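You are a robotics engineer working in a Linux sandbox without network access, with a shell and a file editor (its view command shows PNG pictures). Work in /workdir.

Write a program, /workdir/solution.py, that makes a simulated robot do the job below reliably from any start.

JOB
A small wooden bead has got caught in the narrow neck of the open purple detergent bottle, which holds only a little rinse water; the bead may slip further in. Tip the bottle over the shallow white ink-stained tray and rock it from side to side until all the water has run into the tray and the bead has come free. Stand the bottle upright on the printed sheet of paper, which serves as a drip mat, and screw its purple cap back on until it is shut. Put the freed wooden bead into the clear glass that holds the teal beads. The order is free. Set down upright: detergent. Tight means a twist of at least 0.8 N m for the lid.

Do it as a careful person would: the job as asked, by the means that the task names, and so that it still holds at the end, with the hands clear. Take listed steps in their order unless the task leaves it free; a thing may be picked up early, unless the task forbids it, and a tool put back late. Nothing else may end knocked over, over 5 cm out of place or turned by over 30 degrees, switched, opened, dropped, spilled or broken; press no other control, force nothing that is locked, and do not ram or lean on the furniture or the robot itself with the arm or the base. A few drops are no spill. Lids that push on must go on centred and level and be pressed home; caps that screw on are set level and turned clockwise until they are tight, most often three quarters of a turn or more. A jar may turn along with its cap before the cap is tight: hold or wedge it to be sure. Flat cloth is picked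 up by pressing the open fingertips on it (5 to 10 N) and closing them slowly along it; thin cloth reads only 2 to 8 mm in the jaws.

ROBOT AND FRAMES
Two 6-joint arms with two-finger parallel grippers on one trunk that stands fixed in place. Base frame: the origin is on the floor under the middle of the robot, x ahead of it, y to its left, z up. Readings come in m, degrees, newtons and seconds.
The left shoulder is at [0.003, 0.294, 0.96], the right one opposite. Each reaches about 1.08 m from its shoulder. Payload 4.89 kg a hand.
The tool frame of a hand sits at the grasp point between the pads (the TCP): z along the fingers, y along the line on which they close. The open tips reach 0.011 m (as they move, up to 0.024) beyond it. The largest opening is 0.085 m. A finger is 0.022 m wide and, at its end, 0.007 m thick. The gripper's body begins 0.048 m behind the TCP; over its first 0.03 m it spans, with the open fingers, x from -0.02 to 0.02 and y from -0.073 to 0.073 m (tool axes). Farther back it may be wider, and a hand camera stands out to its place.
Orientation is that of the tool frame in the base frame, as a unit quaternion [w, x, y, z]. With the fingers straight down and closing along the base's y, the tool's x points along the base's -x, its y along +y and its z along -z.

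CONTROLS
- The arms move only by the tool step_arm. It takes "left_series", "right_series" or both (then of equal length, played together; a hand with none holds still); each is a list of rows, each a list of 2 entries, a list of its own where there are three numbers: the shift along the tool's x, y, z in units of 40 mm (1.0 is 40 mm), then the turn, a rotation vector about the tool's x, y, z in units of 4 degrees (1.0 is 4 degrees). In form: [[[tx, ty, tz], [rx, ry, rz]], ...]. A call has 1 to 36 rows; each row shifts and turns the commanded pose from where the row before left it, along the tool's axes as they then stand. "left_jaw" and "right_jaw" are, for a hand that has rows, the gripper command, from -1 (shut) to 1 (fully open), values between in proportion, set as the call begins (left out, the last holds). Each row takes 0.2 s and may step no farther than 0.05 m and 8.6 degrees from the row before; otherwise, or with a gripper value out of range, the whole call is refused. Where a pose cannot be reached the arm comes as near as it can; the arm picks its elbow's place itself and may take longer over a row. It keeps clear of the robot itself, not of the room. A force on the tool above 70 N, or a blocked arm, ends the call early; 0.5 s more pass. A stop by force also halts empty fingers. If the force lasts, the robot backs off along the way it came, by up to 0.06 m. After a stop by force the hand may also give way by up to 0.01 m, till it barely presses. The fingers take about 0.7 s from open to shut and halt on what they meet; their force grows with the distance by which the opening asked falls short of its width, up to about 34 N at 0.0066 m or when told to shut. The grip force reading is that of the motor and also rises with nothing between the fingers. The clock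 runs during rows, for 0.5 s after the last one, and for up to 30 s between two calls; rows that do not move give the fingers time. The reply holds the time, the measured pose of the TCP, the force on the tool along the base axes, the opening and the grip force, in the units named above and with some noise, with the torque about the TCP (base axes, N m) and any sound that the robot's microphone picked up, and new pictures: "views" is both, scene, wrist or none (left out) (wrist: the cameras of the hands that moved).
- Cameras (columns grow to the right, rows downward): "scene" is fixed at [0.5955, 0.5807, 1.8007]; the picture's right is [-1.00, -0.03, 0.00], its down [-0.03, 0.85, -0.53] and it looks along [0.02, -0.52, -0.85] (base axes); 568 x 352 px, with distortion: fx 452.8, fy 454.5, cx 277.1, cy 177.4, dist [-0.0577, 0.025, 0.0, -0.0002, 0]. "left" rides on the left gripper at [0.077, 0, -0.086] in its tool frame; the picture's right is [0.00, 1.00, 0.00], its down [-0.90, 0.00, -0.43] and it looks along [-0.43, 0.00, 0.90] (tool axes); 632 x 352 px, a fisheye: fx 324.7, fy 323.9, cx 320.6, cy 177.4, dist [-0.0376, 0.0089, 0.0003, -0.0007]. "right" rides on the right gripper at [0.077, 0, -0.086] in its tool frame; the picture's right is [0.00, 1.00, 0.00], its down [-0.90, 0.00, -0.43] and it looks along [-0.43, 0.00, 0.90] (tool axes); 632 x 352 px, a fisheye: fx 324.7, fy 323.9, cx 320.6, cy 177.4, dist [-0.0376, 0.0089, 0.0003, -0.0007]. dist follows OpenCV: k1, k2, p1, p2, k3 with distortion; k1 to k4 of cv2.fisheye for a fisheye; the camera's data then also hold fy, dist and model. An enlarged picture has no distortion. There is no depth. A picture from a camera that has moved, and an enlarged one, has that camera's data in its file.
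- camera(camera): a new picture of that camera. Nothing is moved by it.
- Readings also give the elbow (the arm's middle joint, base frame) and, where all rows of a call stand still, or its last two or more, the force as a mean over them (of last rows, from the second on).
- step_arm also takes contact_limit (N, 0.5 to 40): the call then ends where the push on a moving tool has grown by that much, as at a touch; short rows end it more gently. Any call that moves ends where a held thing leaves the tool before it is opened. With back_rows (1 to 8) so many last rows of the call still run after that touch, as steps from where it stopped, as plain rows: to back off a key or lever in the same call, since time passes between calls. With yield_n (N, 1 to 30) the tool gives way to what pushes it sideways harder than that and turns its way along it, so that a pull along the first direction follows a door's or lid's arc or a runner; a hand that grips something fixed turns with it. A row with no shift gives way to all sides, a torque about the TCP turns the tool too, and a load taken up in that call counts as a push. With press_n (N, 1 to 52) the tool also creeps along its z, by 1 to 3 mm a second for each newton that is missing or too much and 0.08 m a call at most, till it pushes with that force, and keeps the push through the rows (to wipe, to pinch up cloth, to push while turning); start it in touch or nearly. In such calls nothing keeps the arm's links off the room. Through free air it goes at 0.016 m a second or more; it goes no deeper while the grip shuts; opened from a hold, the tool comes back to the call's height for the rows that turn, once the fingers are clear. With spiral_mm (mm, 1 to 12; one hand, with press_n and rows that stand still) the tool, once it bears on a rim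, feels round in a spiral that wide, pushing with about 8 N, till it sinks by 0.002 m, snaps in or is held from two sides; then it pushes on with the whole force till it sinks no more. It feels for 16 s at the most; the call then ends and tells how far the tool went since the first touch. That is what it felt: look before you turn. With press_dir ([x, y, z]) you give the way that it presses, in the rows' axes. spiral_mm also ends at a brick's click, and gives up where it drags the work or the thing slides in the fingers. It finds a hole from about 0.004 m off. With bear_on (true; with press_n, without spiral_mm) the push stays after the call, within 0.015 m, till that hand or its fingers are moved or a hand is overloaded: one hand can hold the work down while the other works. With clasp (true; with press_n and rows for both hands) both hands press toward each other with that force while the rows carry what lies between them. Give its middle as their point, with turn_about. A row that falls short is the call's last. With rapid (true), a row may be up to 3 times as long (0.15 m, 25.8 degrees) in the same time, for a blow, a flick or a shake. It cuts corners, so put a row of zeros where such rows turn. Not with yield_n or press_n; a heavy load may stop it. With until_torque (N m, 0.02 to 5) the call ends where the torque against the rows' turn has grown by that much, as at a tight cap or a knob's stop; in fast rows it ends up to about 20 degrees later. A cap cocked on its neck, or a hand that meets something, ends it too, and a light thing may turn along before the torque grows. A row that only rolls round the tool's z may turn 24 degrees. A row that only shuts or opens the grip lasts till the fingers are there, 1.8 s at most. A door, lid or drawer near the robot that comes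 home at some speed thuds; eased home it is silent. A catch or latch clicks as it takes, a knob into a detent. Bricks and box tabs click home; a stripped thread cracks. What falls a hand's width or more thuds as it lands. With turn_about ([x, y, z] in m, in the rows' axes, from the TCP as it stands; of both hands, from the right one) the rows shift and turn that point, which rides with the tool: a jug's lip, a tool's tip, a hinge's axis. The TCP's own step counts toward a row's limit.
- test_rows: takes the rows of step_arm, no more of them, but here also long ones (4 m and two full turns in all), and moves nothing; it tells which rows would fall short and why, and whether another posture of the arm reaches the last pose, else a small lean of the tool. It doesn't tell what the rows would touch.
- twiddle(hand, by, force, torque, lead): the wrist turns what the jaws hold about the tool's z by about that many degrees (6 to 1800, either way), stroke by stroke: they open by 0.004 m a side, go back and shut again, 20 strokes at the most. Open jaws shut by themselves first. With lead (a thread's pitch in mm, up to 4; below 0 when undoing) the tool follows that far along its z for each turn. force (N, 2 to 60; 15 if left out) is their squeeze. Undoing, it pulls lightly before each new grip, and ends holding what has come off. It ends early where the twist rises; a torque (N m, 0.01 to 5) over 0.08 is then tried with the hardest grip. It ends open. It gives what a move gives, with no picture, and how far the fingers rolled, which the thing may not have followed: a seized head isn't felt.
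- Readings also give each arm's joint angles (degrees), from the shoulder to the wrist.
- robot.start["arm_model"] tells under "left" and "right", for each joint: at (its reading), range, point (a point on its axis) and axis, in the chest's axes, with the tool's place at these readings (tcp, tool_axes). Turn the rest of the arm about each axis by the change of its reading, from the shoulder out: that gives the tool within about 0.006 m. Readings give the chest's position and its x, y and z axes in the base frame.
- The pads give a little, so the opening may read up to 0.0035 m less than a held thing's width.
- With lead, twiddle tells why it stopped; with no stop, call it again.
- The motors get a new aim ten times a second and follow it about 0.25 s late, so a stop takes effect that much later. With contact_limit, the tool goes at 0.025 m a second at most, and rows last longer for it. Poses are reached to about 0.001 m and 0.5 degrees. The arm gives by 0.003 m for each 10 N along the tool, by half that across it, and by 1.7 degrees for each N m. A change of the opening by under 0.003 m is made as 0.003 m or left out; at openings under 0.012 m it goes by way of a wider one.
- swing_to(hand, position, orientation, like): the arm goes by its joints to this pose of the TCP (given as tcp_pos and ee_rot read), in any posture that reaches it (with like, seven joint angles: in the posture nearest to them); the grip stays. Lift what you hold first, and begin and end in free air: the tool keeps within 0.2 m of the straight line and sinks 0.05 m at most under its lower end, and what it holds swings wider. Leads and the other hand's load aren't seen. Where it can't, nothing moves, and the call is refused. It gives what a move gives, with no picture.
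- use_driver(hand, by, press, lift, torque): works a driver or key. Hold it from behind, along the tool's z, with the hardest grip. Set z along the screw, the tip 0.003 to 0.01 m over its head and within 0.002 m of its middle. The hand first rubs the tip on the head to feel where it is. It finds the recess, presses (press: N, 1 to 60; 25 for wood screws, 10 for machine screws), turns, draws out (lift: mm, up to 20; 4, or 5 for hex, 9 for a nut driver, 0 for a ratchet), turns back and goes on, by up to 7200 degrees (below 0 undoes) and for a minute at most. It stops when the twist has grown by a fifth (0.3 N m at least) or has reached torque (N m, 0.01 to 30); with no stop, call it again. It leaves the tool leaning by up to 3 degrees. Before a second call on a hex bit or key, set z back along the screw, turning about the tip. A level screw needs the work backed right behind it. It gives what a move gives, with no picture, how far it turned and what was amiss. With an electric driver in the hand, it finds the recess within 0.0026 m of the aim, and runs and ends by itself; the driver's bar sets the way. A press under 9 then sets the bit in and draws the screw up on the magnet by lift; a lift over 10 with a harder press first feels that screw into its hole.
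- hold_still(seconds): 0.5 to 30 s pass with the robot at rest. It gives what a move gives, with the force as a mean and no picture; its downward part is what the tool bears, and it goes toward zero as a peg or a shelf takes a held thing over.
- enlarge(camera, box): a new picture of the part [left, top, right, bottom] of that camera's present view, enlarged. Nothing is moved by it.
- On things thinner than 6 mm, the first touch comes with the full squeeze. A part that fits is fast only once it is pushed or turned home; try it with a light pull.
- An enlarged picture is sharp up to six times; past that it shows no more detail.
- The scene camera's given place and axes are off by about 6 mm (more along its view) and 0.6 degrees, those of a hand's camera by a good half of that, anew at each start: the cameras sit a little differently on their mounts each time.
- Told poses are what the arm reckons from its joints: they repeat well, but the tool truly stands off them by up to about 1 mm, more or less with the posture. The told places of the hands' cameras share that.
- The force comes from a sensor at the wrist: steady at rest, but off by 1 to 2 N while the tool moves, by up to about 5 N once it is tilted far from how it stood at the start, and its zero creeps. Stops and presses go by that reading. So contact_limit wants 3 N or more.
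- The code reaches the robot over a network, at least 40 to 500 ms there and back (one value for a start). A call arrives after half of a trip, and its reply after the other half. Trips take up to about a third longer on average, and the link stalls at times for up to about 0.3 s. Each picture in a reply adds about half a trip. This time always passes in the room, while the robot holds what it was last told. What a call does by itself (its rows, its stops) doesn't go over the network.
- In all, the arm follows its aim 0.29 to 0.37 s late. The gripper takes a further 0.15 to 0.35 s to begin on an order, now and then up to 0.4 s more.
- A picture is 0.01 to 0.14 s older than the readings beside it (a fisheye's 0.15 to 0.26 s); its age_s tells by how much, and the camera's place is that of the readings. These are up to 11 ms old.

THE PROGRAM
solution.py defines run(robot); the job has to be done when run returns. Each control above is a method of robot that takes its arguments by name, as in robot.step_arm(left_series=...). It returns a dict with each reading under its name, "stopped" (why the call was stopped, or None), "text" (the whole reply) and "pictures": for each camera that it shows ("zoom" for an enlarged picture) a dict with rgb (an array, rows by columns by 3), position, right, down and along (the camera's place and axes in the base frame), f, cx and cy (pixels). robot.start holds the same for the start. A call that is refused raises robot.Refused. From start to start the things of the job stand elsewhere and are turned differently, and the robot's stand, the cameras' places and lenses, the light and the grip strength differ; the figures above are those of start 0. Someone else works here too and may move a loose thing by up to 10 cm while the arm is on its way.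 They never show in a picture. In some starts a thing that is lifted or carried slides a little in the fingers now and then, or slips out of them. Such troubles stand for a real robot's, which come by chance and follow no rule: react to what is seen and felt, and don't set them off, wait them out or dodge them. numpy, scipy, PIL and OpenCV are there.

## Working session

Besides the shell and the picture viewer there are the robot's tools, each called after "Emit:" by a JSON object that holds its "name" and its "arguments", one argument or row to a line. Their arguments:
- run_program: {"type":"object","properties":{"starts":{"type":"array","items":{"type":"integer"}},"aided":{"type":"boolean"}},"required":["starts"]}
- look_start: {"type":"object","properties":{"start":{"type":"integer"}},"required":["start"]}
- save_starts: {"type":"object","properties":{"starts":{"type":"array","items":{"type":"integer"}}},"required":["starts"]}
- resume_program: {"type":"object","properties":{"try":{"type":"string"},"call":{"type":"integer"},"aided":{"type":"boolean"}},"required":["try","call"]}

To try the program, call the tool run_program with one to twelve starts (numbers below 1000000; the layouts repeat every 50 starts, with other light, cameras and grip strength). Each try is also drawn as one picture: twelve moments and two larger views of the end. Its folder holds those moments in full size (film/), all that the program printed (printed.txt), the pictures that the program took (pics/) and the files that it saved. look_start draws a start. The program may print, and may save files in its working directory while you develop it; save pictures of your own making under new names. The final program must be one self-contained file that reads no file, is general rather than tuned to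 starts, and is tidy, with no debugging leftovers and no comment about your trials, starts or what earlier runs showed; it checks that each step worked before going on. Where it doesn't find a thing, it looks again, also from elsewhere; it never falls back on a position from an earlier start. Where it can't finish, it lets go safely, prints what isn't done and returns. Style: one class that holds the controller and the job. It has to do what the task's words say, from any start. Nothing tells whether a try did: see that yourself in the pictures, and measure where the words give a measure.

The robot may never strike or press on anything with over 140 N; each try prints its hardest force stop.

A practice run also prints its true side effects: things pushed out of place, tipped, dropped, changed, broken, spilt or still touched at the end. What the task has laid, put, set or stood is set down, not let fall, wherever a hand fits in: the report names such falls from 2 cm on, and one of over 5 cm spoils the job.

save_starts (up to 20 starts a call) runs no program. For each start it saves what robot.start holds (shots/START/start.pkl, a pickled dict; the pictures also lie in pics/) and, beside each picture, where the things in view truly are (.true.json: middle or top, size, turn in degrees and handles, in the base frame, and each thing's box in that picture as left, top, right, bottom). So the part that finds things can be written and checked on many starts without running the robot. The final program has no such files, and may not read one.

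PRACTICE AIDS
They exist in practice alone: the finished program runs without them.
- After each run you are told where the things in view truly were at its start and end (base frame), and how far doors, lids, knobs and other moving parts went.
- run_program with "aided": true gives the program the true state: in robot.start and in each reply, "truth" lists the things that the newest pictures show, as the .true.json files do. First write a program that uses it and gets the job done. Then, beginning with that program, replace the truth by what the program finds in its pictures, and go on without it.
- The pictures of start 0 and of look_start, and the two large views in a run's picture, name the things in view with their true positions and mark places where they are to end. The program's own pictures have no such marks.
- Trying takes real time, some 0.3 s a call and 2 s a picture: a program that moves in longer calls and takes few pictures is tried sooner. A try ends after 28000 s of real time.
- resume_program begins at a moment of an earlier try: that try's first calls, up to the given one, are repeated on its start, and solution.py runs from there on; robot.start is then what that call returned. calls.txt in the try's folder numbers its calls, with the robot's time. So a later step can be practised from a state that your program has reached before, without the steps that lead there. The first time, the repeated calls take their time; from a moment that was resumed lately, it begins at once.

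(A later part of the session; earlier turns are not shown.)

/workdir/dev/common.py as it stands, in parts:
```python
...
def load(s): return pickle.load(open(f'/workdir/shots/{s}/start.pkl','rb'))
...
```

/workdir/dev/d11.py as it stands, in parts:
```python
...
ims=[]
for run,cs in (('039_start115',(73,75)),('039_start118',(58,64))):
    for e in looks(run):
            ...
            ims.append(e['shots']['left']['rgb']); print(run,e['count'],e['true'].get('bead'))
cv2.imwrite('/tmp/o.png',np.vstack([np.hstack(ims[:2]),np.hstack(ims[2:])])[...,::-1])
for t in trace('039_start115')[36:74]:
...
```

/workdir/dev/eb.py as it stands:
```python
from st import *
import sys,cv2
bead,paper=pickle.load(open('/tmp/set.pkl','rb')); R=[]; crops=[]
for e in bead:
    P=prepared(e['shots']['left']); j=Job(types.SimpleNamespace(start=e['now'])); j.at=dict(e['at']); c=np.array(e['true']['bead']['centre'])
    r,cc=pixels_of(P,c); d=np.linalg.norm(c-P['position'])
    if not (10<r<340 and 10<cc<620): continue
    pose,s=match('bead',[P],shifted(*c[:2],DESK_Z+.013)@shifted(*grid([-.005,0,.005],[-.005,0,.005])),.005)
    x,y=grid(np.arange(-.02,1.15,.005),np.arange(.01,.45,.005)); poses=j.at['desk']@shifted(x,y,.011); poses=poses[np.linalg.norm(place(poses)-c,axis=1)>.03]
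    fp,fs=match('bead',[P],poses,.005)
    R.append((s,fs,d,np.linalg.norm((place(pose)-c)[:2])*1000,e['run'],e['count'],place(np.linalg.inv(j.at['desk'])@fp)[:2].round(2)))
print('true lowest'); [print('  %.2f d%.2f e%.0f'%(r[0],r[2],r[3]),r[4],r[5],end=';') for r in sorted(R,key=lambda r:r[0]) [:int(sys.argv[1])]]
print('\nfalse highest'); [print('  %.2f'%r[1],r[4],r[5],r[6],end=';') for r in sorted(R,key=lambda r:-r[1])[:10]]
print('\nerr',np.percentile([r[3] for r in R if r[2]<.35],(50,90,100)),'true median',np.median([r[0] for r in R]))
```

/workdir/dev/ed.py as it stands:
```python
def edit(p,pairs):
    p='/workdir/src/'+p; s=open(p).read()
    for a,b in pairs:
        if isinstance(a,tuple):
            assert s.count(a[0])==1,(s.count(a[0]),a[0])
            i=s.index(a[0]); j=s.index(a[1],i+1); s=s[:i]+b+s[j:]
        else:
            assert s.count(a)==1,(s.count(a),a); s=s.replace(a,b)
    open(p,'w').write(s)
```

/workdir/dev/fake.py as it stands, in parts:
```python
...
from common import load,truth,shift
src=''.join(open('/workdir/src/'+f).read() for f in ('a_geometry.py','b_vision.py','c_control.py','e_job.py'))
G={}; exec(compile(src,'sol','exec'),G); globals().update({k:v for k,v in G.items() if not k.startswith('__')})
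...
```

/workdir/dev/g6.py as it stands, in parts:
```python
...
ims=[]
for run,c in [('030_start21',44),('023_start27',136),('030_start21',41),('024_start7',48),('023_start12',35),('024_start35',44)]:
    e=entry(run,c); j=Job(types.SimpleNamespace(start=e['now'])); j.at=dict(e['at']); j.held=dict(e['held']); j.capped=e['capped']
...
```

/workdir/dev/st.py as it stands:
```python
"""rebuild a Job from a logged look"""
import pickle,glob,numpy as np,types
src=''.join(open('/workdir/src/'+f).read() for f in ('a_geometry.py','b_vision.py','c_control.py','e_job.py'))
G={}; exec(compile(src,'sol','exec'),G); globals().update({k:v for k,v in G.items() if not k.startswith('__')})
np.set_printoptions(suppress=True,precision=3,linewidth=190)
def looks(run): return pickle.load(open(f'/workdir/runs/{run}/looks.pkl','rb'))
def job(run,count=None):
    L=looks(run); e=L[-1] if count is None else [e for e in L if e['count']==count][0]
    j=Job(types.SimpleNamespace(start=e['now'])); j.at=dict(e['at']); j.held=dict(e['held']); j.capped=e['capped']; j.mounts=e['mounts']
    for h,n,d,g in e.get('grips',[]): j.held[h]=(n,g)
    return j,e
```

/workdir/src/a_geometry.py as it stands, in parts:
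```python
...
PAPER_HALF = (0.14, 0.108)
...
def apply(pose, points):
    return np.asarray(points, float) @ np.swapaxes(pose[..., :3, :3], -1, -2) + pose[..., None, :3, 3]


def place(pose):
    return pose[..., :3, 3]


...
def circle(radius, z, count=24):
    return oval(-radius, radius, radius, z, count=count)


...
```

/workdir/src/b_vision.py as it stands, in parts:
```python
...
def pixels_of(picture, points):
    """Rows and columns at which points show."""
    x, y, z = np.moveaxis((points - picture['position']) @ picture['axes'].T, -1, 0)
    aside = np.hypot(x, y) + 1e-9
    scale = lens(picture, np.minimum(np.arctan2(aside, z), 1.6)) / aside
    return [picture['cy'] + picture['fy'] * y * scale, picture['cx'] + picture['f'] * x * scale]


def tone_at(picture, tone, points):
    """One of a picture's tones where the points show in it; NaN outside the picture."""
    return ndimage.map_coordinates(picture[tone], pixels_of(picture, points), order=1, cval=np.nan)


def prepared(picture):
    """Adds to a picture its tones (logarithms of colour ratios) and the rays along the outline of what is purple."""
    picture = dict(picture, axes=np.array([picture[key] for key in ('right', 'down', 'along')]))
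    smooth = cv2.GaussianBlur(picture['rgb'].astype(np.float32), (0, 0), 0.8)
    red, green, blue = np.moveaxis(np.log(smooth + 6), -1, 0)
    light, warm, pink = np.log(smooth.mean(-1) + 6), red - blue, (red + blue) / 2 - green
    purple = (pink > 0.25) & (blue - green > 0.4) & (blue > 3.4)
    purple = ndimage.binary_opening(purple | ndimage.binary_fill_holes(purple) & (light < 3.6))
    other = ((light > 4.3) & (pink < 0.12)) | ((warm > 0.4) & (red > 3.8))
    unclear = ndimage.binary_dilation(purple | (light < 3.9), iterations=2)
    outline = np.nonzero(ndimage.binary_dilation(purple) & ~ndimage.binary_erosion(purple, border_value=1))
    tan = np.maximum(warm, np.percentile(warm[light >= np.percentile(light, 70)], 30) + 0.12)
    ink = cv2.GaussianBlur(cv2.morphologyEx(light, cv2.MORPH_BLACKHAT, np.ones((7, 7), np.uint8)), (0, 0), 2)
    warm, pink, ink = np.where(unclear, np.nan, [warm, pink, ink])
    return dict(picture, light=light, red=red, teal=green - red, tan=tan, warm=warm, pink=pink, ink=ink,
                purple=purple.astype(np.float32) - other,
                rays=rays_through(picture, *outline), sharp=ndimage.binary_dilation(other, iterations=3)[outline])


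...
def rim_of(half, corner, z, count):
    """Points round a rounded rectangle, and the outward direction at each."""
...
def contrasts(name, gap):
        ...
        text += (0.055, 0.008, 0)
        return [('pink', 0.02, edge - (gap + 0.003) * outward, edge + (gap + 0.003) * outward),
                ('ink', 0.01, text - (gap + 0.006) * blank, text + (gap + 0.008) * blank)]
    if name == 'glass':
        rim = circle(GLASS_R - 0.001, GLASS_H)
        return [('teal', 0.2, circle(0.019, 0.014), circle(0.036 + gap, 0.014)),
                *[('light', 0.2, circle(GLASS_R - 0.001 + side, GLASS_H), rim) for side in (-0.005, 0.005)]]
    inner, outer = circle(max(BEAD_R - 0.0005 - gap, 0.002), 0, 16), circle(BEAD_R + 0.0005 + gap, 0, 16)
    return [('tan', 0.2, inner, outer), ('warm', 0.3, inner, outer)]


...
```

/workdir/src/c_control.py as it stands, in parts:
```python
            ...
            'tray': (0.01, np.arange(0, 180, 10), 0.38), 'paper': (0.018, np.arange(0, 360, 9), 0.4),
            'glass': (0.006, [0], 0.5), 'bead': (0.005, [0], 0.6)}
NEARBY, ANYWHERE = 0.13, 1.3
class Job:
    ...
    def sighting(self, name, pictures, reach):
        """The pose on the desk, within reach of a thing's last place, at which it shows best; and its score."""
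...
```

```bash
cd /workdir/dev; export OMP_NUM_THREADS=1; sed -i "s/poses=poses\[np.linalg.norm(place(poses)-c,axis=1)>.03\]/poses=poses[(np.linalg.norm(place(poses)-c,axis=1)>.03)\&((np.minimum(x,y)>.03)|j.inside('tray',poses))]/" eb.py; python3 eb.py 0; python3 - <<'EOF'
from st import *
import cv2
bead,paper=pickle.load(open('/tmp/set.pkl','rb')); ims=[]
for e in bead:
    if (e['run'],e['count']) in [('039_start115',73),('039_start115',75),('039_start115',148),('023_start12',72),('039_start120',167),('035_start37',77)]:
        P=prepared(e['shots']['left']); c=np.array(e['true']['bead']['centre']); r,cc=map(int,pixels_of(P,c)); h=24
        crop=lambda a: cv2.resize(a[r-h:r+h,cc-h:cc+h],(200,200),interpolation=0)
        w=np.nan_to_num(P['warm'],nan=-1)
        ims.append(np.vstack([crop(P['rgb']),np.repeat(crop(np.clip(128+w*250,0,255).astype(np.uint8))[...,None],3,2)]))
        print(e['run'],np.nanmin(P['tan']).round(2),[np.nanmean(tone_at(P,'warm',c+circle(rr,0,16))).round(2) for rr in (.002,.004,.0055,.007,.0125,.02)])
cv2.imwrite('/tmp/o.png',np.hstack(ims)[...,::-1])
EOF
```

```text
true lowest

false highest
  0.54 030_start7 133 [0.44 0.05];  0.51 030_start7 73 [0.12 0.04];  0.51 023_start7 72 [0.12 0.04];  0.47 035_start38 77 [0.51 0.25];  0.47 030_start38 117 [0.25 0.09];  0.46 038_start2 221 [0.41 0.29];  0.45 039_start122 60 [0.25 0.02];  0.44 035_start1 75 [0.29 0.29];  0.44 039_start115 81 [0.23 0.03];  0.42 035_start35 134 [0.23 0.34];
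err [1.757 3.052 7.954] true median 0.84541893
023_start12 -0.28 [np.float32(-0.01), np.float32(-0.0), np.float32(0.0), np.float32(0.0), np.float32(-0.16), np.float32(-0.25)]
035_start37 -0.29 [np.float32(0.05), np.float32(0.09), np.float32(0.1), np.float32(0.1), np.float32(-0.23), np.float32(-0.3)]
039_start115 0.0 [np.float32(-0.03), np.float32(-0.05), np.float32(-0.09), np.float32(-0.14), np.float32(-0.27), np.float32(-0.25)]
039_start115 -0.04 [np.float32(-0.06), np.float32(-0.04), np.float32(-0.06), np.float32(-0.12), np.float32(-0.34), np.float32(-0.27)]
039_start115 -0.04 [np.float32(-0.04), np.float32(-0.05), np.float32(-0.06), np.float32(-0.11), np.float32(-0.29), np.float32(-0.29)]
039_start120 -0.18 [np.float32(0.01), np.float32(0.02), np.float32(-0.01), np.float32(-0.06), np.float32(-0.19), np.float32(-0.19)]
```

View /tmp/o.png

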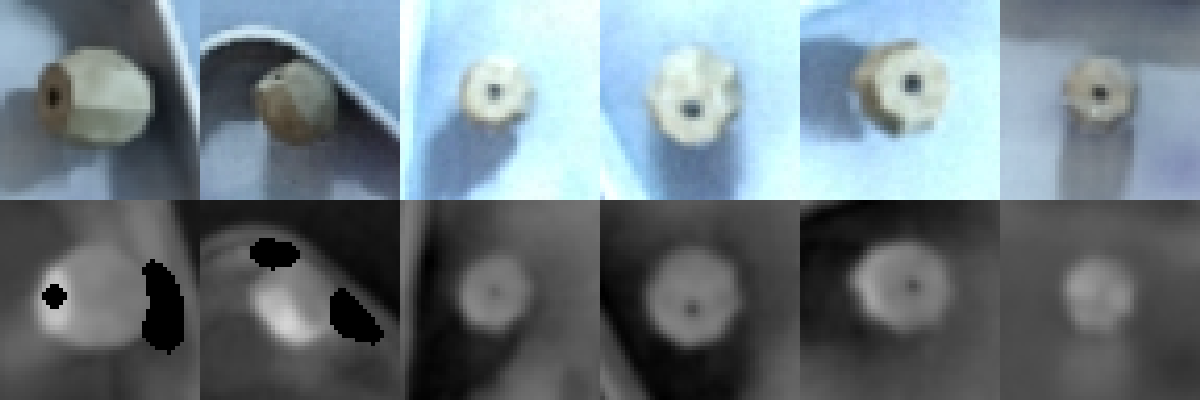

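```bash
cd /workdir/dev; export OMP_NUM_THREADS=1; python3 - <<'EOF'
from ed import edit
edit('b_vision.py',[('''    tan = np.maximum(warm, np.percentile(warm[light >= np.percentile(light, 70)], 30) + 0.12)
''','''    unclipped = np.where(smooth.max(-1) < 252, light, 0)
    tan = np.maximum(warm, np.percentile(warm[unclipped >= np.percentile(unclipped, 85)], 30) + 0.12)
''')])
EOF
python3 eb.py 20; sed -i "s/return \[('tan', 0.2, inner, outer), ('warm', 0.3, inner, outer)\]/return [('tan', 0.15, inner, outer), ('warm', 0.22, inner, outer)]/" ../src/b_vision.py; python3 eb.py 20
```

```text
true lowest
  0.00 d0.57 e8 039_start115 83;  0.00 d0.57 e9 039_start115 77;  0.09 d0.50 e7 039_start115 89;  0.62 d0.43 e1 039_start115 87;  0.62 d0.24 e4 023_start12 72;  0.63 d0.31 e3 039_start120 167;  0.65 d0.31 e5 023_start12 74;  0.65 d0.46 e1 039_start115 79;  0.68 d0.30 e2 039_start120 108;  0.69 d0.46 e1 039_start115 85;  0.72 d0.31 e2 035_start37 77;  0.72 d0.46 e0 039_start115 91;  0.72 d0.46 e2 039_start115 152;  0.74 d0.30 e1 038_start4 138;  0.74 d0.46 e3 039_start115 81;  0.75 d0.30 e3 039_start115 73;  0.75 d0.31 e8 039_start110 75;  0.76 d0.25 e2 030_start16 73;  0.77 d0.49 e4 039_start118 137;  0.77 d0.31 e3 038_start4 199;
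false highest
  0.54 030_start7 133 [0.44 0.05];  0.53 039_start115 81 [0.23 0.03];  0.51 023_start7 72 [0.12 0.04];  0.51 030_start7 73 [0.12 0.04];  0.50 039_start115 75 [0.41 0.24];  0.48 035_start38 77 [0.51 0.25];  0.47 030_start38 117 [0.25 0.09];  0.46 038_start2 221 [0.41 0.29];  0.45 039_start122 60 [0.25 0.02];  0.43 035_start1 75 [0.29 0.29];
err [1.757 2.992 7.954] true median 0.8435491
true lowest
  0.00 d0.57 e8 039_start115 83;  0.01 d0.57 e9 039_start115 77;  0.11 d0.50 e7 039_start115 89;  0.69 d0.24 e4 023_start12 72;  0.72 d0.31 e5 023_start12 74;  0.74 d0.43 e1 039_start115 87;  0.76 d0.31 e3 039_start120 167;  0.76 d0.46 e1 039_start115 79;  0.78 d0.31 e2 035_start37 77;  0.79 d0.46 e1 039_start115 85;  0.80 d0.25 e2 030_start16 73;  0.81 d0.31 e8 039_start110 75;  0.81 d0.30 e2 039_start120 108;  0.82 d0.46 e2 039_start115 152;  0.82 d0.46 e0 039_start115 91;  0.84 d0.30 e1 038_start4 138;  0.84 d0.50 e4 039_start118 72;  0.85 d0.30 e3 039_start115 73;  0.85 d0.49 e4 039_start118 137;  0.85 d0.46 e3 039_start115 81;
false highest
  0.64 030_start7 73 [0.09 0.04];  0.64 023_start7 72 [0.09 0.04];  0.62 039_start115 75 [0.41 0.24];  0.62 030_start7 133 [0.44 0.05];  0.60 039_start115 81 [0.23 0.03];  0.55 030_start38 117 [0.25 0.09];  0.55 035_start38 77 [0.51 0.25];  0.54 039_start122 60 [0.25 0.02];  0.52 038_start2 221 [0.41 0.29];  0.52 035_start1 75 [0.29 0.29];
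err [1.757 2.992 7.954] true median 0.92454946
```

```bash
cd /workdir/dev; export OMP_NUM_THREADS=1; sed -i "s/return \[('tan', 0.15, inner, outer), ('warm', 0.22, inner, outer)\]/return [('tan', 0.2, inner, outer), ('warm', 0.3, inner, outer)]/" ../src/b_vision.py; sed -i "s/'bead': (0.005, \[0\], 0.6)/'bead': (0.005, [0], 0.55)/" ../src/c_control.py; cat > ep.py <<'EOF'
from st import *
import sys,cv2,json,os
bead,paper=pickle.load(open('/tmp/set.pkl','rb')); R=[]; ims=[]
def true_paper(run):
    for e in looks(run):
        if 'paper' in e['true']: return np.array(e['true']['paper']['centre'])
TP={}
for e in paper:
    if len(sys.argv)>1 and not any(a in e['run'] for a in sys.argv[1:]): continue
    if e['run'][:3] in('023','030'): continue
    c=TP.setdefault(e['run'],true_paper(e['run']))
    if c is None: continue
    for h in e['shots']:
        if e.get('survey') and h=='left' or not e.get('survey') and h=='right': continue
        P=prepared(e['shots'][h]); j=Job(types.SimpleNamespace(start=e['now'])); j.at=dict(e['at']); j.at.pop('paper',None)
        pose,s=j.sighting('paper',[P],ANYWHERE); err=np.linalg.norm((place(pose)-c)[:2])*1000
        R.append((h,round(float(s),2),round(err),e['run'][4:],e['count']))
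        if '115' in e['run'] and len(ims)<6:
            im=P['rgb'].copy(); r,cc=pixels_of(P,apply(pose,rim_of(PAPER_HALF,.005,0,80)[0]))
            for a,b in zip(r,cc): cv2.circle(im,(int(b),int(a)),1,(255,0,0),-1)
            ims.append(im)
for h in ('left','right'): print(h,sorted([r[1:] for r in R if r[0]==h and (r[2]>15 or r[1]<.55)]),'good',sum(r[0]==h and r[2]<=15 and r[1]>=.55 for r in R))
if len(ims)>=4: cv2.imwrite('/tmp/o.png',np.vstack([np.hstack(ims[:2]),np.hstack(ims[2:4])])[...,::-1])
EOF
time python3 ep.py
```

```text
left [(0.24, 544, 'start115', 197), (0.35, 28, 'start115', 195), (0.39, 870, 'start115', 238), (0.43, 510, 'start115', 226), (0.43, 537, 'start115', 201), (0.43, 867, 'start115', 231), (0.46, 527, 'start115', 199), (0.53, 6, 'start16', 116)] good 22
right [(0.41, 860, 'start120', 4), (0.46, 5, 'start115', 4), (0.51, 7, 'start4', 4), (0.52, 12, 'start1', 4), (0.53, 9, 'start106', 4), (0.54, 1, 'start117', 4), (0.54, 8, 'start13', 4), (0.54, 10, 'start108', 4), (0.54, 10, 'start2', 4), (0.69, 16, 'start19', 4)] good 17
real	1m13.166s
user	1m1.913s
sys	0m11.021s
```

View /tmp/o.png

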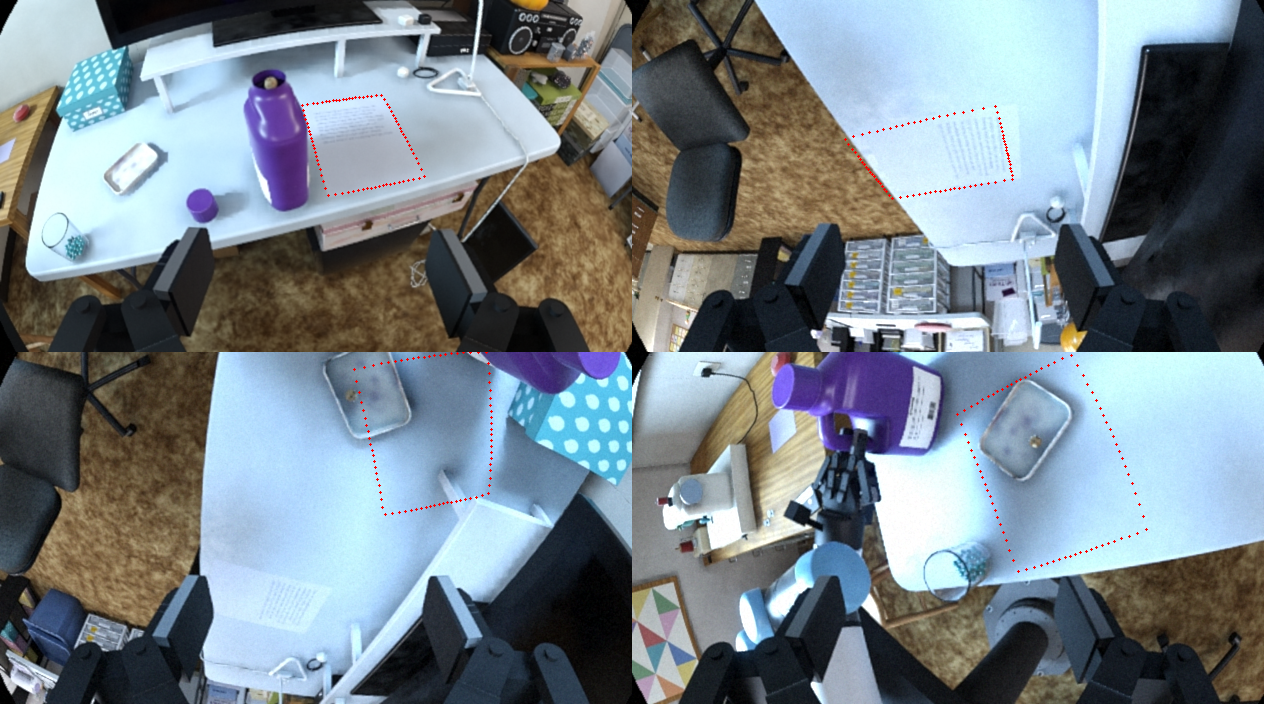

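```bash
cd /workdir; wc -l src/*.py
```

```text
  248 src/a_geometry.py
  270 src/b_vision.py
  360 src/c_control.py
  611 src/e_job.py
  117 src/z_dev.py
 1606 total
```

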